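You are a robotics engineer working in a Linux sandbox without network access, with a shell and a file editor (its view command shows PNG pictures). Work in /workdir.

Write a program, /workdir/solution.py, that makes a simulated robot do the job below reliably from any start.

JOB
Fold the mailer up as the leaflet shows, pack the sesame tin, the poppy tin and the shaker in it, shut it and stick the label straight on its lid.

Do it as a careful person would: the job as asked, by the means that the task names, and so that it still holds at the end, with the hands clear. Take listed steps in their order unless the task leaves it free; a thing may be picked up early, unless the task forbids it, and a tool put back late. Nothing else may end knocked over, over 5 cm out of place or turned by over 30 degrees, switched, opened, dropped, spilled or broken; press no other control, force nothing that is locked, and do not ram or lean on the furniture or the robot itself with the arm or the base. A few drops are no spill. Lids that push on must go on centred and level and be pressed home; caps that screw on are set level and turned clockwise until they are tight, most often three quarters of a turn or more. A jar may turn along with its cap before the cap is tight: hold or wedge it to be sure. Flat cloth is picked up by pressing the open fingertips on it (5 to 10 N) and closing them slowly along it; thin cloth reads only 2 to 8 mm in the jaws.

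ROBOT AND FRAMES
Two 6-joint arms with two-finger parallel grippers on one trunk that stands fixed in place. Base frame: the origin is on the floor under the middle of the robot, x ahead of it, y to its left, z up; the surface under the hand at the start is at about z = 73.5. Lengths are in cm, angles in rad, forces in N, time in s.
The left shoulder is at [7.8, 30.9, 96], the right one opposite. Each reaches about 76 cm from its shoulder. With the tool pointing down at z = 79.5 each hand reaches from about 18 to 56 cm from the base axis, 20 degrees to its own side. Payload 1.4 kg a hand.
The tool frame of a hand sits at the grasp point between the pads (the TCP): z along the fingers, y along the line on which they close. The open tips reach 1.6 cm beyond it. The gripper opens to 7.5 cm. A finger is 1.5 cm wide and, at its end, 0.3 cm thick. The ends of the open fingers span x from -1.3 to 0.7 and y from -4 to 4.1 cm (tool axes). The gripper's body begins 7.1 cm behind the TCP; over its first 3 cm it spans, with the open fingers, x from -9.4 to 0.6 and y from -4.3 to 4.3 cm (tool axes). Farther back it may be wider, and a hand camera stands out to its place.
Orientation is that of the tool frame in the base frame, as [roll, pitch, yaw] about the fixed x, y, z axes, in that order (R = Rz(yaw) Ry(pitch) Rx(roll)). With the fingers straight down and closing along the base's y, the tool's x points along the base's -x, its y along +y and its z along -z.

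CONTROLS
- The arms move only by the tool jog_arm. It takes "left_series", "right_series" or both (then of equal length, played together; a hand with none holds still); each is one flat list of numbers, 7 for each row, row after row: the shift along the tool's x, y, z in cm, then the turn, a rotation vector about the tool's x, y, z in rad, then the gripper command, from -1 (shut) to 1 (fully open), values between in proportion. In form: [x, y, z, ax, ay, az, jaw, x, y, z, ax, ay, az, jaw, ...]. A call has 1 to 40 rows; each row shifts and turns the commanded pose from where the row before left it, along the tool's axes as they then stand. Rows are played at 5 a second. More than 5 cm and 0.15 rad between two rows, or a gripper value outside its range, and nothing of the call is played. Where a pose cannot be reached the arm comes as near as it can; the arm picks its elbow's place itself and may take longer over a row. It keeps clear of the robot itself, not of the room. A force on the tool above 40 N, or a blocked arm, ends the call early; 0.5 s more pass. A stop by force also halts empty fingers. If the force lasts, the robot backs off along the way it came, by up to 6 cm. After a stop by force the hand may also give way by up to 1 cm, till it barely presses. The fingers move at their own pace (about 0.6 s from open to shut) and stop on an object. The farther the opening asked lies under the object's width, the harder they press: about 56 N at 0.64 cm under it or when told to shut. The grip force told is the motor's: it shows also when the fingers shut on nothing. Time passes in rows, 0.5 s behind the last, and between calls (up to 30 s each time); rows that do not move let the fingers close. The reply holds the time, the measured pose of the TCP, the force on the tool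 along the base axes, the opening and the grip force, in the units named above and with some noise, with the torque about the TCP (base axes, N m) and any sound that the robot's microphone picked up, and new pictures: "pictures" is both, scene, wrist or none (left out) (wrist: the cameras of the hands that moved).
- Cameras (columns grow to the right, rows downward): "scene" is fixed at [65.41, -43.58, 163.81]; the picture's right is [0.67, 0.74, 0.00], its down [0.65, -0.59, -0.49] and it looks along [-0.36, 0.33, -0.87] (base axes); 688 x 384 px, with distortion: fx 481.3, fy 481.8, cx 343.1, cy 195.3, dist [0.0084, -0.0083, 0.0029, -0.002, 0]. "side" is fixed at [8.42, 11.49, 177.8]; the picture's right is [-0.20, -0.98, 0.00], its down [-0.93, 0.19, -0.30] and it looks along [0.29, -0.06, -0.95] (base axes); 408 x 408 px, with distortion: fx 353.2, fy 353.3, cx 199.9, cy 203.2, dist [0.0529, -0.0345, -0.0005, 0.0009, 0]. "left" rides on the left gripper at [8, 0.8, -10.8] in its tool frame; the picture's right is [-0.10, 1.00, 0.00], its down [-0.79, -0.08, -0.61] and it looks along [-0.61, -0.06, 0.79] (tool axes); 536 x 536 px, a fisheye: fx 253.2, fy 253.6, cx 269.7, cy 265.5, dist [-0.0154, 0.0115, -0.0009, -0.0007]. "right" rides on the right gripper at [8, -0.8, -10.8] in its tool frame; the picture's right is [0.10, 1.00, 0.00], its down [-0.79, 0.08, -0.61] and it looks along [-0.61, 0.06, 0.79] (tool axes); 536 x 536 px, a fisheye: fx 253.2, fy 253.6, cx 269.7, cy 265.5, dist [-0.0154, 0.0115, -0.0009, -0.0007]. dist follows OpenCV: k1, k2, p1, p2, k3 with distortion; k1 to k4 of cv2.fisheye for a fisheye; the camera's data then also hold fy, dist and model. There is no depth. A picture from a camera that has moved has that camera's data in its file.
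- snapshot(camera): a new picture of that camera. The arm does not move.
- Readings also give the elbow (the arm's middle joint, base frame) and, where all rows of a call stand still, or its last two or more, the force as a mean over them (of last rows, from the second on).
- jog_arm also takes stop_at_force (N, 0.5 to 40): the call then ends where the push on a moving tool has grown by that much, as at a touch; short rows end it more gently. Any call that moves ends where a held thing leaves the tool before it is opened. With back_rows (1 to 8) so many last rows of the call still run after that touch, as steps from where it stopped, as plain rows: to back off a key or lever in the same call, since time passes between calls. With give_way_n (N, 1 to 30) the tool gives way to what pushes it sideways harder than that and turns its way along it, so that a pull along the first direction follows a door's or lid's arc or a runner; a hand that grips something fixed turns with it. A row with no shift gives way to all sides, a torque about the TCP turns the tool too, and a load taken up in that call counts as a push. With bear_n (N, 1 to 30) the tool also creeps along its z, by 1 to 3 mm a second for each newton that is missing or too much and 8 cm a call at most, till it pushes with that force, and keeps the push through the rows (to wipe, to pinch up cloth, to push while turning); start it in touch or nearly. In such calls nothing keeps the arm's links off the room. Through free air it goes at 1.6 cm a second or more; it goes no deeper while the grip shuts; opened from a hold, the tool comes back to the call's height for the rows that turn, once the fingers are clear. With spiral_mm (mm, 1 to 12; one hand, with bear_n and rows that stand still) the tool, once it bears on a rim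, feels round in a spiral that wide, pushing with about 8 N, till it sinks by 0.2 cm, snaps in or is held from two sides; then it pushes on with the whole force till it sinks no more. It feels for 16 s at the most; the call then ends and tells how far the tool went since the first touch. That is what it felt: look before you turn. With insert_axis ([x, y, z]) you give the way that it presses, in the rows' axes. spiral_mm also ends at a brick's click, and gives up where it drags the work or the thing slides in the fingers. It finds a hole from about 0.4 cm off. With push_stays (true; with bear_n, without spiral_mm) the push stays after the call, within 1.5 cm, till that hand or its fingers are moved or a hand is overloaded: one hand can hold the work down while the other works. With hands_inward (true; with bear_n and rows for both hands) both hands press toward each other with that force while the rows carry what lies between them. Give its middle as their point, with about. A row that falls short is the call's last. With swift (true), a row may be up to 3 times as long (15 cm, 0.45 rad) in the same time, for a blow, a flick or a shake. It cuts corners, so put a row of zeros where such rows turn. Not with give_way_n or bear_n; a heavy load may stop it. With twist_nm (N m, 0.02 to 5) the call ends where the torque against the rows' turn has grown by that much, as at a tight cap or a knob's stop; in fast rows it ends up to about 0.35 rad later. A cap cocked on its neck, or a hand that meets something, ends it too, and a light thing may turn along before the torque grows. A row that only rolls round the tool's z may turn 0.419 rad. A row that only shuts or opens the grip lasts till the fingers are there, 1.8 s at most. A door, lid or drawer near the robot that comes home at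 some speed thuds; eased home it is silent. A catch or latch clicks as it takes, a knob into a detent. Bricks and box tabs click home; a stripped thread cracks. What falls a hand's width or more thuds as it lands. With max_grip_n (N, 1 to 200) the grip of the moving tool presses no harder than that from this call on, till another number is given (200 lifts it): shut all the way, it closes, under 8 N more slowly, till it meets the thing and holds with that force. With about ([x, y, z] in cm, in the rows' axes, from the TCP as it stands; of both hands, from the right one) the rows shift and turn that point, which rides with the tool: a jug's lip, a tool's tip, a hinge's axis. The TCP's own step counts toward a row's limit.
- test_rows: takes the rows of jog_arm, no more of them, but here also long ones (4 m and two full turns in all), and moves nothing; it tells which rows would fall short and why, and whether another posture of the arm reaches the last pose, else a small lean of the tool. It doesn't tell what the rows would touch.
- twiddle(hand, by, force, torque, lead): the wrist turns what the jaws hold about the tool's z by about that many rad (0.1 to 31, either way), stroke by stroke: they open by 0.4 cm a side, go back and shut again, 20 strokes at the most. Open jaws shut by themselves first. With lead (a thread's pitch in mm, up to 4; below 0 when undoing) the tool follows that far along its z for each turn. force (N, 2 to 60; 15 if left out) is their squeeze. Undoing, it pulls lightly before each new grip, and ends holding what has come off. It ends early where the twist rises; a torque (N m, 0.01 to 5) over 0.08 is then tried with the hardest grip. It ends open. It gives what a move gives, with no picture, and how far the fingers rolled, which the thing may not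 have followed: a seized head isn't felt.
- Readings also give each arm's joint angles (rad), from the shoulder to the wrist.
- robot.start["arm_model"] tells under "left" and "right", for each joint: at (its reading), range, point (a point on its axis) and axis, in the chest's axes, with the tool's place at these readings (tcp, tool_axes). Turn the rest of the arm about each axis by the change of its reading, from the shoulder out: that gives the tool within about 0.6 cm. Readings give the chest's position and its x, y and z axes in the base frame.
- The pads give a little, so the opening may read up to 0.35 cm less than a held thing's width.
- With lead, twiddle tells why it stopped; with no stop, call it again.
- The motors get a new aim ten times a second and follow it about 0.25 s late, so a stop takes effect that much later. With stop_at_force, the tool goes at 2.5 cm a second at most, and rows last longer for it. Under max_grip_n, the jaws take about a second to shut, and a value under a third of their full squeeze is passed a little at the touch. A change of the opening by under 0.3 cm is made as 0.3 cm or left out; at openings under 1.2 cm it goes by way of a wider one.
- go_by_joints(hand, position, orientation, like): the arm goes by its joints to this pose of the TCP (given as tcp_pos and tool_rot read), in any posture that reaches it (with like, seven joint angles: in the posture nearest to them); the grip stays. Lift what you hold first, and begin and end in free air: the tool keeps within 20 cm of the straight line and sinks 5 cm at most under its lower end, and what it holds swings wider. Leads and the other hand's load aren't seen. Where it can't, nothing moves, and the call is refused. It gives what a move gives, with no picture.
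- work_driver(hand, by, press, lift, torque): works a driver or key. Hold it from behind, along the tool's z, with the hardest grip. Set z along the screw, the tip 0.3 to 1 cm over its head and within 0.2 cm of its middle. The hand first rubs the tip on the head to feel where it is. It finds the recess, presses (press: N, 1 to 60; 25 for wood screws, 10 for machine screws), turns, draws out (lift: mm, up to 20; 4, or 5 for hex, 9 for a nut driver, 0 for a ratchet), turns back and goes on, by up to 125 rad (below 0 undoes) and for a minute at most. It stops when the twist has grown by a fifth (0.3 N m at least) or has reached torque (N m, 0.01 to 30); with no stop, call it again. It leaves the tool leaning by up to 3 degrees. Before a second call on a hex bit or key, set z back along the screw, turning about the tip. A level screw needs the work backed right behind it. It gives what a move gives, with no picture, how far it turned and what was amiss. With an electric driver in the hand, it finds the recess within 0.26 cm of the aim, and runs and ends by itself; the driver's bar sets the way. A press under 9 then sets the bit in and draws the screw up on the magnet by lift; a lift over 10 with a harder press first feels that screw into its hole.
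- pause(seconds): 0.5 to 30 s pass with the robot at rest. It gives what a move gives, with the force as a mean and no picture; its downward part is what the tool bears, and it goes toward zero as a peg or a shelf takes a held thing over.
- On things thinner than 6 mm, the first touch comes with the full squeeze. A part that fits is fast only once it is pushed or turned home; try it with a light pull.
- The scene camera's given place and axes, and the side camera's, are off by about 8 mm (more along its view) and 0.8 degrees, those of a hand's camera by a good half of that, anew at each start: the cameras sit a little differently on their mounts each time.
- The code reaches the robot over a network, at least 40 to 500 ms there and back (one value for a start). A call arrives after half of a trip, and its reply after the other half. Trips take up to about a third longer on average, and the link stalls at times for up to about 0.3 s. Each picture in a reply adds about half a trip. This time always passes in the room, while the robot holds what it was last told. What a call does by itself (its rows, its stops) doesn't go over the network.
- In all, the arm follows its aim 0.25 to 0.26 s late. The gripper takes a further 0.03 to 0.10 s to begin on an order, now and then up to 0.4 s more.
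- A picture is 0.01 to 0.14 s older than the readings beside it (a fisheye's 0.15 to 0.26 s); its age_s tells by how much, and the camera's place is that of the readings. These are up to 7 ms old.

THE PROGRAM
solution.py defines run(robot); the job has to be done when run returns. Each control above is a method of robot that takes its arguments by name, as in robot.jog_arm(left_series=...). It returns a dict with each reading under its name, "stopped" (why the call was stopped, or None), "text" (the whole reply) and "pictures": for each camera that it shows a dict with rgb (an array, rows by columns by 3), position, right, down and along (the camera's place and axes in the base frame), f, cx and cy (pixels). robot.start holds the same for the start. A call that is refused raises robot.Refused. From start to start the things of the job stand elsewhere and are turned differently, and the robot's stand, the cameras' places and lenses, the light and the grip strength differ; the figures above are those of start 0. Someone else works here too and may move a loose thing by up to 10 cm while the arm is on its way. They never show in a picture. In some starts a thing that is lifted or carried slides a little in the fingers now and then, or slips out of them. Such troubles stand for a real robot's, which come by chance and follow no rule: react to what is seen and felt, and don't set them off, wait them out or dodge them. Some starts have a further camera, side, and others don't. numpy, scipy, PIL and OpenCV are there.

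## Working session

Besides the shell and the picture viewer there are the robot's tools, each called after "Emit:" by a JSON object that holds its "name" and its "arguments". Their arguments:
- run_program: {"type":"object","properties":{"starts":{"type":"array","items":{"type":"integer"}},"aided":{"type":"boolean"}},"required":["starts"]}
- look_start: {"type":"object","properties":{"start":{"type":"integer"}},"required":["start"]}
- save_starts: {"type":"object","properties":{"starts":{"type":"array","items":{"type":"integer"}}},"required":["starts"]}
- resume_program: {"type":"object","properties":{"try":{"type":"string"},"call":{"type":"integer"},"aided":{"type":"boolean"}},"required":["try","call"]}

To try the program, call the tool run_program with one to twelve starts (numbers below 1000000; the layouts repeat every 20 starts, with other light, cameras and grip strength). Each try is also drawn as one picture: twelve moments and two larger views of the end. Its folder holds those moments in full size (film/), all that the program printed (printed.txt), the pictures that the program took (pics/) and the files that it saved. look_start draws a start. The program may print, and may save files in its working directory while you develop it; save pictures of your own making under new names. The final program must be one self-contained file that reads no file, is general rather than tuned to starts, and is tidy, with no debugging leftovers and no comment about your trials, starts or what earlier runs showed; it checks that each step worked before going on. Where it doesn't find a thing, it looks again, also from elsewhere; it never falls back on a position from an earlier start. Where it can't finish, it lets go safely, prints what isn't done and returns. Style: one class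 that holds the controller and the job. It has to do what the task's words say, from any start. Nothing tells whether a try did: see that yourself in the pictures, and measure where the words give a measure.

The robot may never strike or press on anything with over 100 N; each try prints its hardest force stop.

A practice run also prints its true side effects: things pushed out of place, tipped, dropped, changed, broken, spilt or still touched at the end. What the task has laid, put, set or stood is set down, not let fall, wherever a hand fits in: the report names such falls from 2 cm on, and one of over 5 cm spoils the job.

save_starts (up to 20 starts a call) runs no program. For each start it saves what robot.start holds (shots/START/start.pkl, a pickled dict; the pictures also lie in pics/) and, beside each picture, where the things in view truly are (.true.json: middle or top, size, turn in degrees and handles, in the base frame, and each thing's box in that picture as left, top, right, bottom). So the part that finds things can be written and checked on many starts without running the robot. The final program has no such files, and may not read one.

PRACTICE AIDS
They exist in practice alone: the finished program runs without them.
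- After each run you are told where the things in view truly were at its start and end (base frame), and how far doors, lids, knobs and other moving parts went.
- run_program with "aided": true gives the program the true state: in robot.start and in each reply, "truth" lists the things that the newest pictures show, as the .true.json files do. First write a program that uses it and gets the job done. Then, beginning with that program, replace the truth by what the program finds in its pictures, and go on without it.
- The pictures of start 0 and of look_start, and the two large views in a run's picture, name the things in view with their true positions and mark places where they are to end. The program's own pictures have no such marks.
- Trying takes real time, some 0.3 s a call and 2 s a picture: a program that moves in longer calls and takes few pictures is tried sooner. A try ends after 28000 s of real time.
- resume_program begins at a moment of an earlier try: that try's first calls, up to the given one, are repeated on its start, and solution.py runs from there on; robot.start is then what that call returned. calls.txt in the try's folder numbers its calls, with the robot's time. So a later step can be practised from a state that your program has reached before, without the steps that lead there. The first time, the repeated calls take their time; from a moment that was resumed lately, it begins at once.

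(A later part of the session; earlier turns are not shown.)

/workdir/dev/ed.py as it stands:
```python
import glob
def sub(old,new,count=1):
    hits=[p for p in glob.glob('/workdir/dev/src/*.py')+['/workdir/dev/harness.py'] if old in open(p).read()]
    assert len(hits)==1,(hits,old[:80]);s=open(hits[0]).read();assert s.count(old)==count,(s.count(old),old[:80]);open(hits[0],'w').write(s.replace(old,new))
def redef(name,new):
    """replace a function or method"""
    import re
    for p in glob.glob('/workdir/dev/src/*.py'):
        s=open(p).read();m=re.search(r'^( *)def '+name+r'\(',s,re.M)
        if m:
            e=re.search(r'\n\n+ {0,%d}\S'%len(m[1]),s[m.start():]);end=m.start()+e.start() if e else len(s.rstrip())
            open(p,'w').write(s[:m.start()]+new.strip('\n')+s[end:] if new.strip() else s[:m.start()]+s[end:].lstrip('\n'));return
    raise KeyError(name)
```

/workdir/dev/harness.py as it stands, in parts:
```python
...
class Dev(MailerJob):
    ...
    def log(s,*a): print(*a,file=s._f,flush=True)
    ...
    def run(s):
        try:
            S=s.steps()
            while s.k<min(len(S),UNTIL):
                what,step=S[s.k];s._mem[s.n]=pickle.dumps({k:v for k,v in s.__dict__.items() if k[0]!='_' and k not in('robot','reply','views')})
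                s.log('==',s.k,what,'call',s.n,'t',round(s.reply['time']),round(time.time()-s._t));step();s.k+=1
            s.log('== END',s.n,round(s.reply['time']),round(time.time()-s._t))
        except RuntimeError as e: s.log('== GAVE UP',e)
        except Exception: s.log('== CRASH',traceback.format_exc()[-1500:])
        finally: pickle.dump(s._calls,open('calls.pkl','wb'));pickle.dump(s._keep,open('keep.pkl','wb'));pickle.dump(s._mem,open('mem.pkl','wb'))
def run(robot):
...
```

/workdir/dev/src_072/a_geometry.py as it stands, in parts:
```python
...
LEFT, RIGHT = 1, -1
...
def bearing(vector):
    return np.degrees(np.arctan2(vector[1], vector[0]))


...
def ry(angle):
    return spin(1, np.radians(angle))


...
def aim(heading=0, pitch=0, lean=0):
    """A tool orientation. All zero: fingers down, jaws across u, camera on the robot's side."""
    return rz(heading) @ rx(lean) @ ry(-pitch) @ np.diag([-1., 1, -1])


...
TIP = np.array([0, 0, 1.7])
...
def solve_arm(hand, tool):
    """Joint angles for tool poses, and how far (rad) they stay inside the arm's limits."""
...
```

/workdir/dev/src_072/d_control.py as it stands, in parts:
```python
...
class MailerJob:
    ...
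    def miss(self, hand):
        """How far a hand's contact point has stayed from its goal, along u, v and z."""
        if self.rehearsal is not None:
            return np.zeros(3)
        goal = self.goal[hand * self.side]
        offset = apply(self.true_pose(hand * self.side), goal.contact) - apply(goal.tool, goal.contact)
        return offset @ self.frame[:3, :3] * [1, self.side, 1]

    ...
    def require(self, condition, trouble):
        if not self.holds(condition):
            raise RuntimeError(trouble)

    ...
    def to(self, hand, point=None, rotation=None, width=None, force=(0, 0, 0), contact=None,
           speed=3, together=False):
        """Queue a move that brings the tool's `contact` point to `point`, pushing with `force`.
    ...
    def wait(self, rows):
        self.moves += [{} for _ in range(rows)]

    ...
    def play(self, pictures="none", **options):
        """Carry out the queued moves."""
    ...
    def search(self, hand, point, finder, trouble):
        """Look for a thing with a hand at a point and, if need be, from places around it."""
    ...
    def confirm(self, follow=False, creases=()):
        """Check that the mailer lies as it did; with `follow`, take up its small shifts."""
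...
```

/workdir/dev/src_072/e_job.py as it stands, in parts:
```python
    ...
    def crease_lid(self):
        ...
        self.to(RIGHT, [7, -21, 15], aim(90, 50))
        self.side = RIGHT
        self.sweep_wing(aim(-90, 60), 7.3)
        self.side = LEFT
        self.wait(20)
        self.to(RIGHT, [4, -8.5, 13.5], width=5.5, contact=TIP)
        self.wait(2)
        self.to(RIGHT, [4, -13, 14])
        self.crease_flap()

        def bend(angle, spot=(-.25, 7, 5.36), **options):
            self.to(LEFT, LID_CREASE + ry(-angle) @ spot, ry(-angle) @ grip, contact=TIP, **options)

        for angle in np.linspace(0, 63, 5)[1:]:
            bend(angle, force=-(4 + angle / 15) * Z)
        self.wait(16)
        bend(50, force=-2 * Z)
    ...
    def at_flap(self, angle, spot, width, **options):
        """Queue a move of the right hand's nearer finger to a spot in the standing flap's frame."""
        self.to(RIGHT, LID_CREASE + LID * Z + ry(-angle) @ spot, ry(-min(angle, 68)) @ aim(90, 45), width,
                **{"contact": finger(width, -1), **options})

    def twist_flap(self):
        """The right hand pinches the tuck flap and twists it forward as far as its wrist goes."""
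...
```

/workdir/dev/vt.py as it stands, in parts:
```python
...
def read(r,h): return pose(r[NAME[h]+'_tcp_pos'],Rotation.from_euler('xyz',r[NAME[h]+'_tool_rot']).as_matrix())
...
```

```bash
cd /workdir/dev; G='####|twist_flap|crease_flap|gauge|FAIL' ./sh.py 072:91,97,86,89,84,87,88,90,92,94 13-13 | sed 's/ [ps][a-z]*=([^)]*)//g; s/crease_flap/cf/; s/le\[[^]]*\]w[0-9.]*//' | cut -c1-130 | awk '/####/{n=0} {n++; if(n<=12)print}'
```

```text
#### 072_start91
136 twist_flap rw0.2 RLW=99
138 cf re[-.2 .5 .7]w4.6 L=2 M=(42.2,6,4,1)
139 cf re[.1 .4 1.7]w4.6
140 cf re[.3 .3 2.5]w4.6 TF=72
141 cf re[1.1 .2 3.3]w4.6
142 gauge  M=(42.2,5.9,4,0) TF=40
143 cf re[.1 .1 .6]w4.6 TF=67
144 cf re[.4 .1 1.6]w4.6 TF=69
145 cf re[.5 .1 2.5]w4.6 TF=72
146 cf re[1.2 -.1 3.3]w4.6 M=(42.2,5.9,4,1)
147 gauge  M=(42.2,5.9,4,0) TF=41
#### 072_start97
123 twist_flap rw0.2 RLW=101
125 cf M=(40,8.4,-5,1) TF=66
126 cf re[.1 .2 1.4]w4.6 TF=68
127 cf re[.4 .1 2.2]w4.6 TF=74
128 cf re[.7 .1 3.1]w4.6
129 gauge  L=2 M=(40.1,8.3,-5,0) TF=42
#### 072_start86
129 twist_flap !! head pan, tilt: [.059, 1.152] rw0.2 RLW=101
131 cf !! head pan, tilt: [.059, 1.152] re[0 .4 .5]w4.5 M=(41.7,7.4,4,1)
132 cf !! head pan, tilt: [.059, 1.152] re[.4 .3 1.4]w4.6
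133 cf !! head pan, tilt: [.059, 1.152] re[.5 .2 2.2]w4.6 TF=73
134 cf !! head pan, tilt: [.059, 1.152] re[1.1 .2 3]w4.6 M=(41.7,7.3,4,2)
135 gauge !! head pan, tilt: [.059, 1.152]  L=2 M=(41.8,7.3,4,0) TF=42
136 cf !! head pan, tilt: [.059, 1.152] TF=67
137 cf !! head pan, tilt: [.059, 1.152] re[.5 0 1.2]w4.6 TF=70
138 cf !! head pan, tilt: [.059, 1.152] re[.5 0 2.2]w4.6 TF=74
139 cf !! head pan, tilt: [.059, 1.152] re[1.2 -.1 3]w4.6 M=(41.8,7.2,4,1)
140 gauge !! head pan, tilt: [.059, 1.152]  M=(41.8,7.2,4,0) TF=43
#### 072_start89
132 twist_flap rw0.2 M=(40.2,5.6,-4,0) RLW=101
134 cf M=(40.2,5.6,-5,0)
135 cf re[.3 -.1 1.1]w4.6 TF=68
136 cf !! stopped in row 2 (right hand): the arm was blocked; the commanded pose is now the measured one [-.5, .2, -.2] re[.7 -.1 
(136) FAIL crease the lid stopped in row 2 (right hand): the arm was blocked; the commanded pose is now the measured one
145 cf re[-.3 0 -.7]w4.5 RLW=103 TF=29
146 cf re[-1.3 -1 -4.3]w4.5
147 cf re[-.7 -.7 -2.8]w4.5
148 cf re[-.6 -.9 -2.6]w4.5
149 cf re[-.1 -.7 -1.9]w4.5
150 gauge  M=(39.3,2.6,-4,0)
#### 072_start84
126 twist_flap rw0.2 M=(42,11.5,2,0) RLW=101 TF=2
128 cf re[0 -.2 .5]w4.6 M=(42,11.5,1,1)
129 cf re[.3 -.2 1.3]w4.6 TF=71
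130 cf re[.4 -.3 1.3]w4.6 TF=89
131 cf re[.5 -.4 1]w4.6 M=(42,11.5,1,2) TF=116
132 gauge lw0.5 L=2 M=(42.1,11.4,2,1) TF=64
#### 072_start87
129 twist_flap rw0.2 RLW=100
131 cf M=(40.5,5.1,2,0)
132 cf re[.3 -.1 1.2]w4.6 TF=69
133 cf re[.5 -.2 1.9]w4.6 TF=74
134 cf re[1 -.2 2.9]w4.6
135 gauge  TF=42
136 cf TF=67
137 cf re[.4 -.2 1]w4.6 TF=70
138 cf re[.6 -.3 1.9]w4.6 TF=73
139 cf re[1 -.3 2.7]w4.6 TF=78
140 gauge  M=(40.5,5,3,0) TF=47
#### 072_start88
131 twist_flap rw0.2 M=(42.4,7.3,-7,0) RLW=101
133 cf M=(42.3,7.4,-8,0) TF=65
134 cf re[.3 .3 1.3]w4.5 TF=68
135 cf re[.5 .1 2]w4.5 TF=75
136 cf re[.6 .1 1.4]w4.5 M=(42.3,7.4,-8,2) TF=112
137 gauge  L=2 M=(42.3,7.3,-8,0) TF=62
#### 072_start90
137 twist_flap rw0.2 RLW=101
139 cf
140 cf re[.2 .1 1.1]w4.5 TF=69
141 cf re[.3 -.1 1.6]w4.5 TF=78
142 cf re[.3 -.1 .8]w4.5 TF=112
143 gauge  TF=62
#### 072_start92
137 twist_flap rw0.2 RLW=101
139 cf M=(41.3,6.5,-7,0)
140 cf re[.2 .2 1.2]w4.5 M=(41.3,6.5,-7,1) TF=70
141 cf re[.2 .1 1.2]w4.5 TF=87
142 cf re[.3 .1 .7]w4.5 TF=115
143 gauge  L=1 M=(41.3,6.5,-7,0) TF=63
#### 072_start94
126 twist_flap rw0.2 M=(42.7,10.1,-1,0) RLW=101
128 cf re[.4 -.2 .5]w4.5 L=2 M=(43,10,0,0)
129 cf re[.6 -.1 1.4]w4.5 TF=70
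130 cf re[.8 -.2 2.1]w4.5 TF=75
131 cf re[1.3 -.2 3]w4.5 M=(43,10,0,1)
132 gauge  M=(43,9.9,0,0) TF=42
133 cf TF=69
134 cf re[.4 .1 1.3]w4.5 TF=72
135 cf re[.3 0 1.7]w4.5 TF=86
136 cf re[.6 -.2 1.3]w4.5 M=(43.1,9.9,0,1) TF=116
137 gauge  M=(43.2,9.8,1,0) TF=64
```

```bash
cd /workdir/dev; grep -n "^13[3-7] " ../runs/072_start89/log.txt | sed 's/ [ps][a-z]*=([^)]*)//g; s/  */ /g' | cut -c1-330; grep -n "^ *13[5-7]\b" ../runs/072_start89/calls.txt | cut -c1-400; python3 vt.py 072:89 133s 133r 133l 138s; ./sh.py 072:97 13-14 | sed 's/ [ps][a-z]*=([^)]*)//g' | cut -c1-170 | sed -n '14,36p'
```

```text
218:133 confirm l [ 5.5 8.2 11.1] e [ 0.1 0.8 -0.3] w 0.5 r [ 2.8 -2.1 18.1] e [-0. -0.1 0. ] w 0.2 L=4 M=(40.2,5.6,-5,1) TF=65
220:134 crease_flap r [ 2. -2.1 18.7] e [ 0. -0.1 0.2] w 4.6 M=(40.2,5.6,-5,0)
221:135 crease_flap r [ 2. -2.1 18.6] e [ 0.3 -0.1 1.1] w 4.6 TF=68
222:136 crease_flap !! stopped in row 2 (right hand): the arm was blocked; the commanded pose is now the measured one [-0.5, 0.2, -0.2] r [ 2.4 -2.1 20.1] e [ 0.7 -0.1 3.6] w 4.6 TF=58
224:137 let_go l [ 6.1 18.2 15.3] e [ 0.1 -0. -0.3] w 2.5 r [ -0.5 -18.3 17. ] e [-0.1 -0.2 -1. ] w 6.5 L=2 LLW=103 M=(39.1,3,-6,0) TF=39
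135:135 635.7 s jog_arm
136:136 637.3 s jog_arm
137:137 642.7 s jog_arm
128 crease_flap re[.7 .1 3.1]w4.6
129 gauge le[.1 .8 -.7]w0.5 L=2 M=(40.1,8.3,-5,0) TF=42 | S341 .83 [.1 -.2 -.1] TF=56~4/42
130 act LLW=104 M=(39.9,7.4,-4,0)
131 act
132 act | S475 .99 [.2 -.1 -.1] L=36~0/2? TF=42~1/42?
== 14 shut the lid call 132 t 606 1070 | P[40.1 7.3 -4.1]
133 confirm BW=91 L=34 | S360 .96 [0 .1 -1]
134 tuck_flap L=57 M=(40.3,7.4,-4,0) TF=44
135 tuck_flap L=63 TF=46
136 tuck_flap L=68 TF=42
137 tuck_flap le[-3.5 .2 0]w0.0 re[2.5 -1.5 .2]w3.8 L=50 M=(37,7.5,-3,0)
138 tuck_flap re[4.5 -1.1 2.5]w4.0 L=61 M=(36.6,7.6,-2,0)
FAIL shut the lid the finger slid off the tuck flap
139 let_go M=(35.3,7.4,-4,0)
140 act | S453 .98 [0 0 -.4] L=43~0/61? TF=37~2/41? | P[41 6 0]
141 act LIW=96 M=(40.6,6.4,0,0)
142 act | S455 .98 [.1 -.1 -.4] | P[40.7 6.3 -.4]
143 confirm L=40 | S362 .96 [0 .1 -1.2]
144 tuck_flap L=58 M=(41.1,6.5,0,0) TF=44
145 tuck_flap L=63
146 tuck_flap L=68 M=(41.1,6.4,1,0) TF=42
147 tuck_flap le[-3.5 .1 -.1]w0.0 re[2.6 -1.5 .4]w3.8 L=48 M=(37.7,6.2,1,0)
148 tuck_flap re[4.4 -.7 2.6]w4.1 L=61
```

View /workdir/dev/v.png

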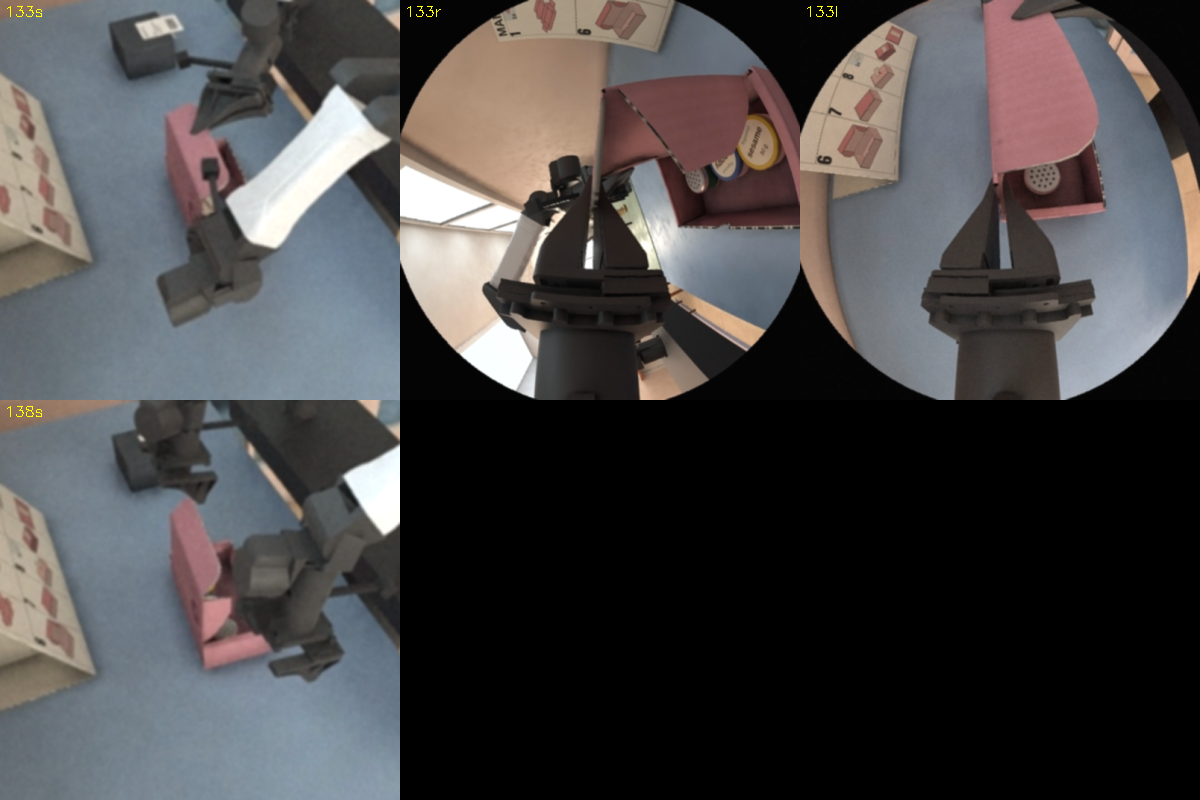

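```bash
cd /workdir/dev; cat > p.py <<'E'
from ed import *
redef('crease_flap','''
    def crease_flap(self):
        """One finger pushes the tuck flap down on to the wings: square to it, and as hard as it takes."""
        spot = np.array([.6, -2, 4.2])

        def press(angle, push=0, lead=0):
            self.at_flap(angle + lead, spot, 4.5, force=-push * ry(-angle) @ X, speed=.8)
            return ry(-angle - lead) @ spot

        if self.shape["flap"] < 15:
            self.twist_flap()
        else:
            self.at_flap(5, spot - 11 * Y, 4.5)
            self.confirm(follow=True)
            for angle in (5, 20, 40):
                self.at_flap(angle, spot, 4.5)
        press(55)
        angle, push = 62, 5
        while angle < 106:
            self.require(push < 11, "the tuck flap didn't give")
            goal = press(min(angle + 10, 104), push, 12)
            self.wait(2)
            self.play()
            u, _, z = goal + self.miss(RIGHT)
            self.require(2.5 < np.hypot(u, z) < 5.8, "the finger slid off the tuck flap")
            angle, before = bearing([z, -u]) + bearing(spot[::-2]), angle
            push += 1.2 if angle < before + 12 else .2
        press(108, push, 10)
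        self.wait(8)
        press(100, 1)
        press(65)
        self.at_flap(65, [0, -7, 9], 4.5)
        self.to(RIGHT, [-9, -16, 15], ry(-20) @ aim(90, 40), contact=TIP)
''')
E
python3 p.py; ./sh.py 072:82 2-4 | sed 's/ [ps][a-z]*=([^)]*)//g' | cut -c1-250 | tail -32 | head -24; ./sh.py 072:83 7-9 | sed 's/ [ps][a-z]*=([^)]*)//g' | cut -c1-250 | head -30; grep -B4 -A3 "FAIL stand back" ../runs/072_start90/log.txt | sed 's/ [ps][a-z]*=([^)]*)//g; s/  */ /g' | cut -c1-300
```

```text
46 raise_walls lw0.2
47 gauge le[.1 -.1 .5]w0.2 BW=81 M=(33.5,3.5,1,0) | S349 .82 [.2 0 -.4] BW=80~0/81
48 gauge lw0.2 BW=39 M=(34.9,3.5,2,39) | S357 .94 [-1.1 -.1 -.4] tilt=40~0/?
49 raise_walls re[.9 .3 .5]w0.3 BW=71 FW=15 M=(37.4,3.7,2,71)
50 act re[2.9 -1 -3.2]w0.2 BW=88 FW=11 M=(44.4,3.6,1,89)
51 act FW=45 M=(33.3,4.1,4,39)
52 act
53 act | S501 .98 [-1.1 -.2 -.5] BW=-0~1/88? FW=32~1/45? tilt=40~0/? L=-0~2/0? | P[32.2 3.9 3.5]
54 confirm BW=39 | S375 .9 [-1.1 -.1 -.4]
55 raise_walls lw0.2
56 gauge le[.3 -.3 .9]w0.2 BW=82 LBE=93 M=(33.6,3.8,1,0) | S58 .21 [-7.4 -.9 8.7] BW=54~1/82
FAIL raise the walls the back ear slipped
57 let_go !! left hand SHORT: row 6 (row 6: the arm would meet the robot's body; short by 1.8 cm and .0 rad) le[3 -8.6 -2.4]w2.2 re[.2 -.1 -3.8] BW=40 LBE=91 M=(33.5,3.7,2,19)
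58 regain_command !! left hand SHORT: row 1 (row 1: the arm would meet the robot's body; short by .4 cm and .0 rad) stopped in row 1 (left hand): the force on the tool changed by as much as was asked; the commanded pose now li [.6
59 act !! left hand SHORT: row 1 (row 1: the arm would meet the robot's body; short by 1.6 cm and .105 rad) le[-.5 -10.7 -5.3]w2.7 re[-1.7 -2.9 .5]
60 regain_command !! left hand SHORT: row 1 (row 1: the arm would meet the robot's body; short by .4 cm and .0 rad) stopped in row 1 (left hand): the force on the tool changed by as much as was asked; the commanded pose now li [1.
FAIL stand back a pose was out of reach
61 let_go !! left hand SHORT: row 5 (row 5: the arm would meet the robot's body; short by 3.2 cm and .017 rad) le[3 -8.5 -4.2] re[.4 .1 -3.8]
62 regain_command !! left hand SHORT: row 1 (row 1: the arm would meet the robot's body; short by .5 cm and .0 rad) le[3 -8.5 -4.2]
63 regain_command !! stopped in row 2 (right hand): the force on the tool changed by as much as was asked; the commanded pose now l [.8, .1, -.6] re[.5 0 -3.7]
64 act !! left hand SHORT: row 1 (row 1: the arm would meet the robot's body; short by 1.9 cm and .105 rad) le[-.5 -10.6 -9.3] re[-1.3 -2.5 -3.5]
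65 regain_command !! left hand SHORT: row 1 (row 1: the arm would meet the robot's body; short by .5 cm and .0 rad) stopped in row 1 (left hand): the force on the tool changed by as much as was asked; the commanded pose now li [.6
FAIL stand back a pose was out of reach
66 let_go !! left hand SHORT: row 5 (row 5: the arm would meet the robot's body; short by 3.3 cm and .017 rad) le[2.9 -8.5 -4.3] re[.3 0 -3.8]
#### 072_start83
== 7 lift the left side flap call 68 t 305 517 | P[40 2.3 -6.1]
69 confirm BW=41 | S501 .95 [0 .2 -.2]
70 hold_front lw0.2 M=(39.7,2,-6,0)
71 act LOW=21 M=(39.8,2.2,-6,0)
72 act | S480 .91 [0 .5 -.1] LOW=23~1/21
== 8 lift the right side flap call 72 t 329 546 | P[39.8 2.7 -6.1]
73 confirm | S348 .76 [.1 .4 -.3]
74 hold_front rw0.2 FW=92 M=(40.2,2.1,-6,0)
75 act FW=90 M=(40.4,2.2,-6,0) ROW=22
76 act | S486 .92 [.1 .3 0] ROW=22~1/22
== 9 roll the left side wall call 76 t 353 581 | P[40.5 2.5 -6]
77 confirm | S378 .71 [0 .3 -.4]
78 confirm re[.7 1 1.3]w0.2 BW=92 M=(40.9,2.1,2,0) RBE=98 | S265 .7 [.1 .3 -.7] BW=102~0/92
79 seat_tabs le[.7 -.2 .5]w4.9 LBE=91 LIW=62 LLW=-3 LOW=90 LWT=30
80 seat_tabs le[1 -.1 .4]w0.8 LFE=90 LIW=125 LWT=54
81 seat_tabs le[.6 .2 .7]w0.8 LIW=121 LWT=58
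82 seat_tabs le[-.6 0 -.6]w0.8 LIW=124 LWT=56
83 seat_tabs le[-1 .1 -.5]w0.9 LIW=119 LWT=60
84 seat_tabs le[-.6 0 -.7]w0.8 LIW=123 LWT=56
85 seat_tabs le[-1 .4 -.6]w0.9 LIW=119 LWT=60
86 seat_tabs le[-.2 0 -.6]w0.8 LIW=123 LWT=56
87 seat_tabs le[-.8 .3 -.8]w0.9 LIW=119 LWT=60
FAIL roll the left side wall the tabs didn't click
88 let_go le[.2 -.7 0]w2.9 FW=84 LBE=83 LIW=71 LOW=52 LWT=30 M=(37.5,7,-6,0) RFE=81 ROW=19
89 act LLW=-1 RBE=71 | S407 .87 [.2 .5 0] BW=49~1/92? FW=78~1/84? LOW=52~1/52 LWT=38~5/30 LIW=53~6/71 | P[37.7 7.5 -6]
90 confirm | S325 .73 [.1 .5 -.2]
91 confirm re[-1.1 -1.3 -.8]w0.0 LOW=50 M=(31.5,9.1,5,17) RBE=76 RFE=85 ROW=6 | S110 .36 [1.5 .8 .5] BW=86~1/92?
FAIL roll the left side wall the mailer doesn't lie as it should
92 let_go !! right hand SHORT: row 11 (row 11: the arm would meet the robot's body; short by 2.9 cm and .0 rad) re[3.5 7.6 -3.4]w2.0 M=(30.1,10.3,-11,38) RBE=82 ROW=15
 PLACE [33. 3. 0.] 0.0 [9. 9. 9. 8.6 9. 4.1 9. 9. 9. 9. ]
30 confirm l [-1.1 12.4 2.6] e [-0.1 -0.1 -0.2] w 0.0 r [ -1.5 -12.5 2.6] e [-0.5 0. -0.2] w 0.0
 SEE 375 0.85 [ 35.2 -11.2 14.3] err [ 0.1 -0.2 0.3]
31 act !! stopped in row 10 (left hand): the force on the tool passed its limit at 40 N (the readings are from after the [-0.8, 2.0, 0.6] [-2.4, -1.0, -0.1] l [-2.2 -3.2 1.2] e [ -2.1 -22.4 -12.5] w 0.0 r [ 5.2 -25.4 0.6] e [ 5.3 -6.3 -13.1] w 0.0 M=(35,-9.6,13,0)
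 FAIL stand back stopped in row 10 (left hand): the force on the tool passed its limit at 40 N (the readings are from after the stop); the commanded pose is now the measured one
32 let_go l [-2.8 15.9 12.6] e [0.1 0.6 0.1] w 2.0 r [ 2.6 -26.9 12.1] e [ 0.2 0.4 -0. ] w 2.0
33 act l [ 0.1 20.5 18. ] e [ 0.1 0.5 -0. ] w 7.0 r [ 0.1 -19.9 18. ] e [ 0.1 0.1 -0. ] w 7.0
 SEE 506 0.97 [34.9 -9.6 13.1] err [-0.1 0. 0.1]
```

```bash
cd /workdir/dev; cat > t27.py <<'E'
import glob,re,pickle
for f in sorted(glob.glob('../runs/068*/log.txt')+glob.glob('../runs/072*/log.txt')):
    t=open(f).read()
    m=re.search(r'== 9 .*?call (\d+)(.*?)(== 10|== GAVE)',t,re.S)
    if not m: continue
    n=int(m[1]);K=[k for k in pickle.load(open(f.replace('log.txt','keep.pkl'),'rb')) if 'fit' in k]
    n1=int(re.search(r'\n(\d+) (roll_side_wall|seat_tabs)',m[2])[1])
    K=[k for k in K if k['n']<n1];j=[i for i,k in enumerate(K) if k['n']>n and k['spread'].get('back')==8]
    k0=K[j[0]-1]
    w=re.findall(r'LWT=(\d+)',m[2]);lw=re.findall(r'LLW=(-?\d+)',m[2])
    print(f[8:19],'start est %.0f+%.0f true %s'%(k0['shape']['back'],k0['shape']['lid'],k0['tr']['BW']),'ear %.0f/%s'%(k0['shape']['back ear',-1],k0['tr']['RBE']),*['| est %.0f true %s%s RBE %s dyaw %d'%(K[i]['fit']['back']+K[i]['fit']['lid'],K[i]['tr']['BW'],'' if 'BW' in K[i]['fresh'] else '?',K[i]['tr']['RBE'],K[i]['tr']['M'][2]-k0['tr']['M'][2]) for i in j],'WT',*w[:3],'LLW',*lw[:2])
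E
python3 t27.py; python3 vt.py 072:83 77r 78r 78l 78s
```

```text
068_start35 start est 43+0 true 42 ear 92/90 | est 87 true 88 RBE 88 dyaw -2 WT 81 68 82 LLW
068_start43 start est 41+0 true 42 ear 92/90 | est 100 true 91 RBE 93 dyaw 4 WT 79 72 83 LLW
068_start60 start est 41+0 true 42 ear 92/90 | est 90 true 90 RBE 90 dyaw 0 WT 88 70 83 LLW
068_start61 start est 39+0 true 41 ear 93/91 | est 91 true 90 RBE 91 dyaw 0 WT 82 72 83 LLW
068_start62 start est 42+1 true 42 ear 93/90 | est 87 true 88 RBE 89 dyaw -1 WT 84 69 83 LLW
068_start63 start est 41+0 true 42 ear 92/90 | est 100 true 91 RBE 96 dyaw 5 WT 79 70 79 LLW
068_start65 start est 42+0 true 42 ear 92/90 | est 89 true 89 RBE 91 dyaw 1 WT 86 70 83 LLW
068_start70 start est 43+0 true 42 ear 93/90 | est 86 true 88 RBE 90 dyaw 0 WT 82 73 84 LLW
068_start71 start est 42+0 true 42 ear 92/90 | est 89 true 90 RBE 92 dyaw 1 WT 82 67 83 LLW
068_start73 start est 41+0 true 42 ear 91/90 | est 91 true 89 RBE 90 dyaw 0 WT 83 99 70 LLW
068_start78 start est 40+0 true 42 ear 93/90 | est 89 true 90 RBE 89 dyaw -1 WT 82 98 70 LLW
068_start79 start est 42+0 true 42 ear 92/91 | est 89 true 89 RBE 90 dyaw -1 WT 86 71 83 LLW
072_start83 start est 40+0 true 41 ear 92/90 | est 102 true 92 RBE 98 dyaw 8 WT 30 54 58 LLW -3 -1
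072_start84 start est 42+0 true 42 ear 93/90 | est 88 true 88 RBE 90 dyaw 0 WT 86 74 83 LLW
072_start86 start est 40+0 true 42 ear 94/91 | est 91 true 90 RBE 90 dyaw 0 WT 83 70 84 LLW
072_start87 start est 42+0 true 41 ear 91/90 | est 88 true 87 RBE 90 dyaw 0 WT 79 72 83 LLW
072_start88 start est 41+0 true 42 ear 93/90 | est 89 true 89 RBE 90 dyaw 0 WT 86 69 83 LLW
072_start89 start est 42+0 true 42 ear 93/90 | est 88 true 88 RBE 90 dyaw -1 WT 84 69 82 LLW
072_start90 start est 39+0 true 42 ear 93/90 | est 90 true 91 RBE 88 dyaw -1 WT 81 98 71 LLW 2
072_start91 start est 42+0 true 42 ear 93/90 | est 92 true 89 RBE 92 dyaw 1 WT 81 71 83 LLW
072_start92 start est 42+0 true 42 ear 93/90 | est 88 true 88 RBE 89 dyaw 0 WT 90 75 83 LLW
072_start94 start est 42+0 true 42 ear 91/90 | est 91 true 89 RBE 90 dyaw 0 WT 89 69 82 LLW
072_start97 start est 41+0 true 42 ear 93/90 | est 91 true 89 RBE 90 dyaw -1 WT 85 99 76 LLW 4
```

View /workdir/dev/v.png

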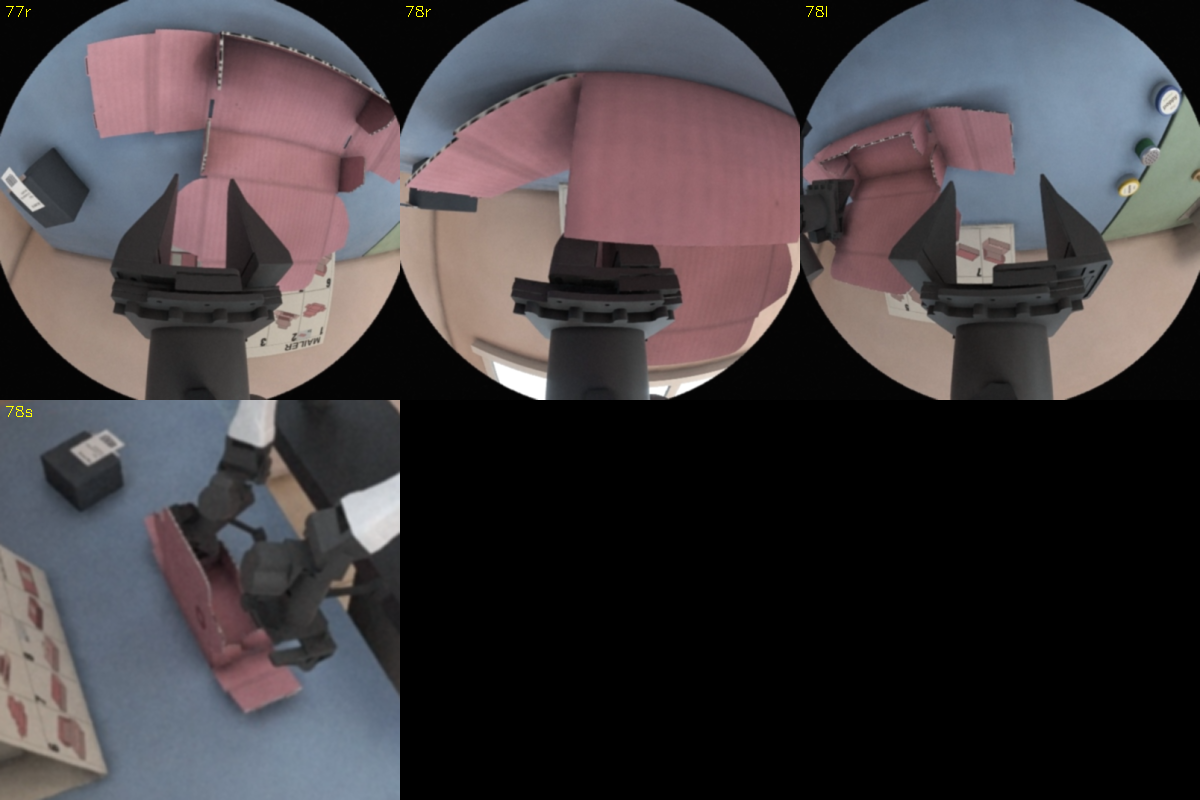

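```bash
cd /workdir/dev; cat > t28.py <<'E'
from vt import *
import glob,re,pickle
np.set_printoptions(precision=1,suppress=True,linewidth=220)
for f in sorted(glob.glob('../runs/068*/log.txt')+glob.glob('../runs/072*/log.txt'),key=lambda f:int(f[17:19])%20):
    K=pickle.load(open(f.replace('log.txt','keep.pkl'),'rb'));C=pickle.load(open(f.replace('log.txt','calls.pkl'),'rb'))
    o=[]
    for sel in (lambda k:k['shape']['front']==138,lambda k:k.get('spread',{}).get('back')==8):
        k=[k for k in K if sel(k)]
        if not k: continue
        k=k[0];c=C[k['n']-1][-1]
        dq=solve_arm(-1,c[0])[0]-solve_arm(-1,c[1])[0]
        q=solve_arm(-1,c[1])[0];F=np.array(k['reply']['right_wrist_force'])
        o+=['| F',round(c[3][2],1),F,'T',np.array(k['reply']['right_ft_torque'])*10,'dq',np.degrees(dq)]
    print(f[8:19],*o)
E
python3 t28.py | sed 's/  */ /g; s/\[ /[/g'
```

```text
068_start60 | F -9.9 [-4.1 -0.5 10. ] T [1.9 1.1 -0.5] dq [-0.5 3.6 0.4 -2.8 8.1 -1.2] | F -7.9 [0.6 1.6 10.7] T [0. -0.5 0.1] dq [0.2 2.7 1.5 4. -4.2 0.3]
068_start61 | F -9.9 [-4.6 -0.9 10.2] T [2.6 -0.2 0.5] dq [-0.6 3.3 1. -2.2 8.3 -0.8] | F -8.3 [0.6 0.1 9. ] T [1. -0.5 0.1] dq [0.1 3.1 1.7 4.1 -3.2 -1.3]
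068_start62 | F -9.9 [-3.5 -1.1 10.7] T [1.8 -0.7 0. ] dq [-0.5 3.2 1.8 -3.2 7.7 -1.9] | F -7.7 [1.3 1.3 7.4] T [-0.3 -0.5 0.8] dq [0.3 2.2 1.8 5.4 -2.4 0. ]
072_start82
068_start43 | F -9.9 [-5.9 -1.7 8.3] T [2. -0.7 0.6] dq [-1. 2.3 0.9 -4.5 5.7 0.1] | F -8.0 [2.6 0.5 7.1] T [1.3 0.2 0.3] dq [0.3 2.8 2.1 6.9 -1. -1.7]
068_start63 | F -9.9 [-5.6 -1.5 8.3] T [2.3 -1.2 0.8] dq [-0.8 2.7 0.5 -3. 5.4 -0.2] | F -8.0 [-3.1 -1.3 15. ] T [1.6 0.8 -0.4] dq [0.1 4.3 1.6 5.8 -3.2 -2. ]
072_start83 | F -9.9 [-4.8 -2.1 8.4] T [2.5 -0.1 0.9] dq [-1.1 1.8 2.2 -4.6 6.4 0.1] | F -8.2 [-3.1 -1.7 14.5] T [2.2 0.6 0.3] dq [0.1 4. 3.1 4.8 -3.1 -1.7]
072_start84 | F -9.9 [-4.4 0.1 10.3] T [1.2 -0.3 -0.5] dq [-0.5 3.7 0.8 -1.8 8. -2. ] | F -7.7 [1.2 -0.2 7.6] T [0.4 -0.1 0.3] dq [0.1 3.1 1.2 5. -2.2 -0.6]
068_start65 | F -9.9 [-4.7 -0.2 9.9] T [1.8 0.2 0.6] dq [-0.9 3.5 0.7 -2.5 7.9 -1.9] | F -7.7 [-1.6 -1.6 12. ] T [1.8 -0.2 0.2] dq [-0. 2.9 2. 3.5 -3.9 -0.9]
072_start86 | F -9.9 [-4.7 -0.8 9.1] T [2.2 1.1 0.7] dq [-0.7 3.1 1.1 -3. 8.2 -0.8] | F -8.1 [-1.3 -1.8 11.6] T [1.4 -0.3 0. ] dq [0.1 3.3 1.7 4.7 -2.8 -0.4]
072_start87 | F -9.9 [-4.9 0.4 9.8] T [1. 0. 0.6] dq [-0.7 3.9 -0.2 -2.4 7.6 -2.2] | F -7.7 [2.2 0.3 7.5] T [-0.6 -0.4 0.4] dq [0.3 2.5 1.4 5.7 -2.7 -0.3]
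072_start88 | F -9.9 [-4. -0.6 9.6] T [1. 0.5 1.2] dq [-0.7 3.3 1.2 -3.2 7.6 -1.7] | F -7.9 [-0.9 0.2 10.5] T [2.1 -0.9 -0.1] dq [0.1 2.7 2.6 3.4 -3.2 -0.7]
072_start89 | F -9.9 [-2.1 -0.2 11.4] T [1.1 0.2 -0.3] dq [-0.3 3.8 0.7 -2. 8. -2.5] | F -7.8 [1.8 -0.6 8.1] T [1.2 -0.4 0.1] dq [0.4 2. 1.7 4.7 -2.9 -0.5]
068_start70 | F -9.9 [-3.5 -0.2 10.2] T [0.1 0.2 0.5] dq [-0.4 3.8 0.8 -2.3 7.5 -2.5] | F -7.6 [1.8 0.8 6.9] T [-0.3 -0.6 0.5] dq [0.4 2.2 1.5 5.6 -2.1 -0.1]
072_start90 | F -9.9 [4.8 0.8 8.4] T [1.7 0.8 -0.4] dq [-0.6 3.3 1.8 -2.5 8.4 -2.1] | F -8.2 [0.7 0.5 9.3] T [-0.4 -0.7 0.3] dq [0.3 2.7 1.6 5.4 -2.1 0.3]
068_start71 | F -9.9 [-4.7 -0.8 8.5] T [2.1 0.1 1.2] dq [-0.9 2.8 1.2 -1.6 7.6 -0.1] | F -7.8 [-2.2 -0.6 11.4] T [1.4 0.5 -0.2] dq [-0. 3.4 1.7 3.9 -3.5 -0.7]
072_start91 | F -9.9 [-9.5 -5.2 10.9] T [3.7 -0.9 -0.2] dq [-0.9 3.2 1.2 -2.2 8.1 -0.3] | F -7.8 [-1.4 -1.3 11.1] T [1.3 0.3 -0.3] dq [-0.1 3.6 1.8 3.5 -3.5 -1.1]
072_start92 | F -9.9 [-2.8 -0.3 11.1] T [1.5 0.1 -0.5] dq [-0.5 4.2 0.4 -1.3 8.1 -2.7] | F -7.7 [0.8 0.3 7.5] T [-0.3 -0.6 0.2] dq [-0.2 3. 1.2 3.8 -3. -0.1]
068_start73 | F -9.9 [-4.6 0. 9.5] T [1.8 1. -0.5] dq [-0.6 2.9 1. -4.5 7.5 -1.3] | F -7.9 [-0.1 0.5 9.6] T [1.4 -0.4 -0.3] dq [0.1 3.1 1.7 4.4 -2.9 -1.2]
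072_start94 | F -9.9 [-2.7 1.6 11.1] T [-1.2 0.7 -0.6] dq [-0.5 3.3 1.6 -1.5 8.4 -2.3] | F -7.8 [-1.9 -0.7 12.4] T [1.3 -0.6 -0.3] dq [0.4 3.4 1.1 4.2 -3.7 -0.1]
068_start35 | F -9.9 [10.3 4.7 11.3] T [-2.1 0.3 2.5] dq [-0.1 2.6 3.7 -4.2 8.2 -2.4] | F -7.7 [-3.2 -4.8 8.7] T [1.2 -3.6 0.1] dq [-0.2 3.2 0.9 5.3 -3.3 -0.1]
072_start97 | F -9.9 [-3.9 0. 9.2] T [1.6 0.6 0.2] dq [-0.9 3.4 0.6 -2. 7.9 -1.5] | F -7.9 [0.1 0.2 8.5] T [0.5 0.1 -0.3] dq [0. 2.9 1.4 4.8 -2.9 -0.9]
068_start78 | F -9.9 [-3.3 0.3 11.3] T [1. 0.1 -0.2] dq [-0.3 3.3 1.6 -2.3 8.3 -2.1] | F -8.0 [1.8 0.4 6.2] T [-0.5 -0.4 0.3] dq [0.3 2.4 2.4 5.2 -2.2 -0.2]
068_start79 | F -9.9 [-4.2 -1.9 10.6] T [1.3 0. 0.8] dq [-0.6 3.8 -0. -2. 7.8 -2.2] | F -7.7 [1. 0.8 8.3] T [-0.2 -0.5 0.3] dq [0. 2.4 1.5 5.2 -3.3 -0.8]
```

```bash
cd /workdir/dev; cat vt.py | head -50; sed -n 1,146p src/b_vision.py
```

```text
"""offline helpers"""
import pickle,glob,time,sys,os
exec(''.join(open(f).read() for f in sorted(glob.glob('/workdir/dev/src/*.py')))+open('/workdir/dev/harness.py').read())
np.set_printoptions(precision=2,suppress=True,linewidth=200)
inv=np.linalg.inv
def rundir(r): return sorted(glob.glob(f'/workdir/runs/{r}') or glob.glob(f'/workdir/runs/{r}*'))[0] if ':' not in r else '/workdir/runs/%s_start%s'%tuple(r.split(':'))
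def keep(r): return {k['n']:k for k in pickle.load(open(rundir(r)+'/keep.pkl','rb'))}
def mem(r): return {n:pickle.loads(m) for n,m in pickle.load(open(rundir(r)+'/mem.pkl','rb')).items()}
def read(r,h): return pose(r[NAME[h]+'_tcp_pos'],Rotation.from_euler('xyz',r[NAME[h]+'_tool_rot']).as_matrix())
def view(k,c):
    p=k['reply']['pictures'][NAME.get(c,c)];v=make_view({**p,'rgb':cv2.imdecode(p['rgb'],1)})
    if c in HANDS: v.mount=inv(read(k['reply'],c))@v.pose;v.joints=solve_arm(c,read(k['reply'],c))[0];v.hand=c
    v.pose=k['pose'][c];return v
def draw(v,shape=None,S=400,cls=False,c=None):
    im=np.ascontiguousarray(v.rgb.clip(0,255).astype('u1')[...,::-1]) if not cls else cv2.cvtColor((v.card*100+128).astype('u1'),cv2.COLOR_GRAY2BGR)
    o=np.zeros(2);n=536
    if not v.fisheye: n=260;o=np.clip(project(v,np.array([*(c if c is not None else [shape['x']+3,shape['y']]),78])).astype(int)-130,0,[688-n,384-n]);im=im[o[1]:o[1]+n,o[0]:o[0]+n]
    im=cv2.resize(im,(S,S),interpolation=cv2.INTER_AREA if S<n else cv2.INTER_CUBIC);f=lambda p:np.rint(((p-o+.5)*S/n-.5)*16).astype('i4')
    if shape:
        px=project(v,rim_points(shape,v.pose[:3,3]));cv2.polylines(im,np.split(f(px),RIM_STARTS),True,(0,255,255),1,cv2.LINE_AA,4)
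        i,nn,off,_=match_outline(v,shape,3)
        for p in f(px[i]+nn*off[:,None]): cv2.circle(im,tuple(map(int,p)),24,(0,200,0),-1,cv2.LINE_AA,4)
    return im
def sheet(ims,n=3,f='/workdir/dev/v.png'):
    ims=list(ims);n=min(n,len(ims));ims+=[ims[0]*0]*(-len(ims)%n);cv2.imwrite(f,np.vstack([np.hstack(ims[i:i+n]) for i in range(0,len(ims),n)]))
if __name__=='__main__':
    # vt.py run[:start] 12l 12R 14s ... (capital = with model)
    ims=[]
    for a in sys.argv[1:]:
        if a[-1].isdigit(): K=keep(a);continue
        k=K[int(a[:-1])];sh=k.get('fit',k['shape']);im=draw(view(k,{'l':1,'r':-1,'s':'scene'}[a[-1].lower()]),sh if a[-1].isupper() else None,int(os.environ.get('S',400)),c=[sh['x']+3,sh['y']]);cv2.putText(im,a,(4,16),0,.5,(0,255,255),1);ims.append(im)
    sheet(ims,int(os.environ.get('C',3)))
# ---------------------------------------------------------------- pictures

def make_view(picture):
    """A picture with its camera and its colours, measured against the blue of the table."""
    axes = Rotation.from_matrix(np.c_[picture["right"], picture["down"], picture["along"]])
    view = SimpleNamespace(
        pose=pose(picture["position"], axes.as_matrix()), dist=np.array(picture["dist"]),
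        focal=np.array([picture["f"], picture["fy"]]), fisheye=picture["model"] == "fisheye",
        centre=np.array([picture["cx"], picture["cy"]]),
        rgb=cv2.GaussianBlur(np.asarray(picture["rgb"], "f4"), (0, 0), .8) + 4)
    red, green, blue = np.moveaxis(np.log(view.rgb), 2, 0)
    magenta, warmth, value = red + blue - 2 * green, red - blue, view.rgb.max(2)
    # The table is the bluest large area, whatever the camera's colour cast.
    plain = (abs(magenta) < .16) & (value > 45) & (value < 245)
    table = plain & (warmth < np.percentile(warmth[plain], 4) + .13)
    usual = [np.median(channel[table]) for channel in (magenta, warmth, value)]
    view.magenta, view.warmth, view.light = magenta - usual[0], warmth - usual[1], value / usual[2]
    off_blue = view.warmth - 1.4 * view.magenta
    grey = (off_blue > .15) & (view.magenta < .25) & ((off_blue < .42) | (view.light < .5))
    hidden = cv2.morphologyEx((grey | (view.light < .25)).astype("u1"), cv2.MORPH_OPEN, disc(2))
    # 1 on card, -1 on what lies behind it, 0 where the robot may be in the way.
    view.card = np.clip((view.magenta - .19) / .12, -1, 1) * (1 - cv2.dilate(hidden, disc(1)))
    view.coarse = cv2.blur(view.card, (3, 3))[1::3, 1::3].copy()
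    return view


def disc(radius):
    return cv2.getStructuringElement(cv2.MORPH_ELLIPSE, (2 * radius + 1,) * 2)


def project(view, points):
    """The pixels at which a camera sees points."""
    x, y, z = np.moveaxis((points - view.pose[:3, 3]) @ view.pose[:3, :3], -1, 0)
    k = view.dist
    if view.fisheye:
        radius = np.hypot(x, y) + 1e-9
        angle = np.minimum(np.arctan2(radius, z), 2)
        gain = angle * np.polyval([*k[3::-1], 1], angle ** 2) / radius
        x, y = x * gain, y * gain
    else:
        x, y = x / z, y / z
        square = x * x + y * y
        gain = np.polyval([k[4], k[1], k[0], 1], square) + 2 * k[2] * y + 2 * k[3] * x
        x, y = x * gain + k[3] * square, y * gain + k[2] * square
    return np.stack([x, y], -1) * view.focal + view.centre


def pick(image, pixels):
    """An image's values on a 2-D array of pixels; zero outside of it."""
    return cv2.remap(np.asarray(image, "f4"), pixels.astype("f4"), None, cv2.INTER_LINEAR)


def silhouette(pixels, size):
    """The mask that the panels cover, given the pixels of their outline points."""
    mask = np.zeros(size, "u1")
    for outline in np.split(np.rint(pixels * 16).astype("i4"), RIM_STARTS):
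        cv2.fillPoly(mask, [outline], 1, shift=4)
    return mask


def coverage(views, shape):
    """How many coarse pixels of card a shape covers, less those of background."""
    points = rim_points(shape)
    return sum(np.vdot(view.coarse, silhouette((project(view, points) - 1) / 3, view.coarse.shape))
               for view in views)


def search_shape(views, shape, spread):
    """Coarse fit: change the values named in `spread` till the model covers the card best."""
    def score(trial):
        return coverage(views, trial) - 2 * sum(((trial[key] - shape[key]) / spread[key]) ** 2
                                                for key in spread)

    best, top = shape, score(shape)
    for stride in (2, 1, .5, .25, .12):
        improved = True
        while improved:
            improved = False
            for key in spread:
                for sign in (1, -1):
                    trial = {**best, key: best[key] + sign * stride * spread[key]}
                    value = score(trial)
                    if value > top + 1:
                        best, top, improved = trial, value, True
                        break
    return best


def match_outline(view, shape, reach):
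    """Find the card's edge within `reach` pixels of the model's silhouette.

    Gives the matched outline points, their outward normals in the picture, the offsets along
    these, and how many points could have been matched.
    """
    points = rim_points(shape, view.pose[:3, 3])
    pixels = project(view, points)
    along = np.einsum("nij,nj->ni", panel_frames(shape)[RIM_PANEL, :3, :3], RIM_DIRECTION)
    normals = (project(view, points + .01 * along) - pixels) @ [[0, 1], [-1, 0]]
    normals /= np.linalg.norm(normals, axis=1, keepdims=True) + 1e-12
    cover = pick(silhouette(pixels, view.card.shape),
                 pixels[:, None] + np.array([-4, -2, 2, 4])[:, None] * normals[:, None])
    outward = cover @ [.5, .5, -.5, -.5]
    normals *= np.sign(outward)[:, None]
    steps = np.arange(-reach - 3, reach + 4)
    lines = pick(view.card, pixels[:, None] + steps[:, None] * normals[:, None])
    split = np.argmax((np.cumsum(lines, 1) - .05 * abs(steps))[:, 2:-3], 1) + 2
    near = np.take_along_axis(lines, split[:, None] + np.arange(-2, 4), 1)
    across = steps[split, None] + np.arange(-5, 5)
    tint = pick(view.rgb, pixels[:, None] + across[..., None] * normals[:, None]) @ [1, -2, 1]
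    inside, outside = tint[:, :2].mean(1), tint[:, -2:].mean(1)
    filled = (tint[:, 2:-2].mean(1) - outside) / np.maximum(inside - outside, 5)
    offsets = steps[split] - 3.5 + 6 * np.clip(filled, 0, 1)
    visible = (abs(outward) > .9) & ~RIM_CORNER
    found = visible & (near[:, :2].mean(1) > .5) & (near[:, 4:].mean(1) < -.5)
    open_to_view = visible & (lines[:, reach:reach + 7] != 0).all(1)
    return np.flatnonzero(found), normals[found], offsets[found], np.sum(open_to_view | found)


def refine_shape(views, shape, spread, expected):
    """Fine fit of the values named in `spread` to the card's edges.

    Gives the shape, the uncertainty of each value, and the number and share of outline points
    that agree with the pictures.
    """
    keys = list(spread)
    prior = np.array([spread[key] ** -2. for key in keys])
    for reach in (16, 12, 8, 6, 4, 4, 3, 3):
        normal = np.diag(prior)
        pull = prior * [expected[key] - shape[key] for key in keys]
        points = rim_points(shape)
        moved = np.array([rim_points({**shape, key: shape[key] + .01}) for key in keys])
        agreeing = total = 0
        for view in views:
            index, normals, offsets, count = match_outline(view, shape, reach)
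            slope = np.sum((project(view, moved[:, index]) - project(view, points[index]))
                           * normals, 2) / .01
            weight = .2 / (1 + (offsets / (reach / 3)) ** 2)
            normal += slope * weight @ slope.T
            pull += slope * weight @ offsets
            agreeing, total = agreeing + len(index), total + count
        change = np.linalg.solve(normal, pull)
        shape = {**shape, **{key: shape[key] + step for key, step in zip(keys, change)}}
    doubt = dict(zip(keys, np.sqrt(np.diag(np.linalg.inv(normal)))))
    return SimpleNamespace(shape=shape, doubt=doubt, points=agreeing, share=agreeing / max(total, 1))
```

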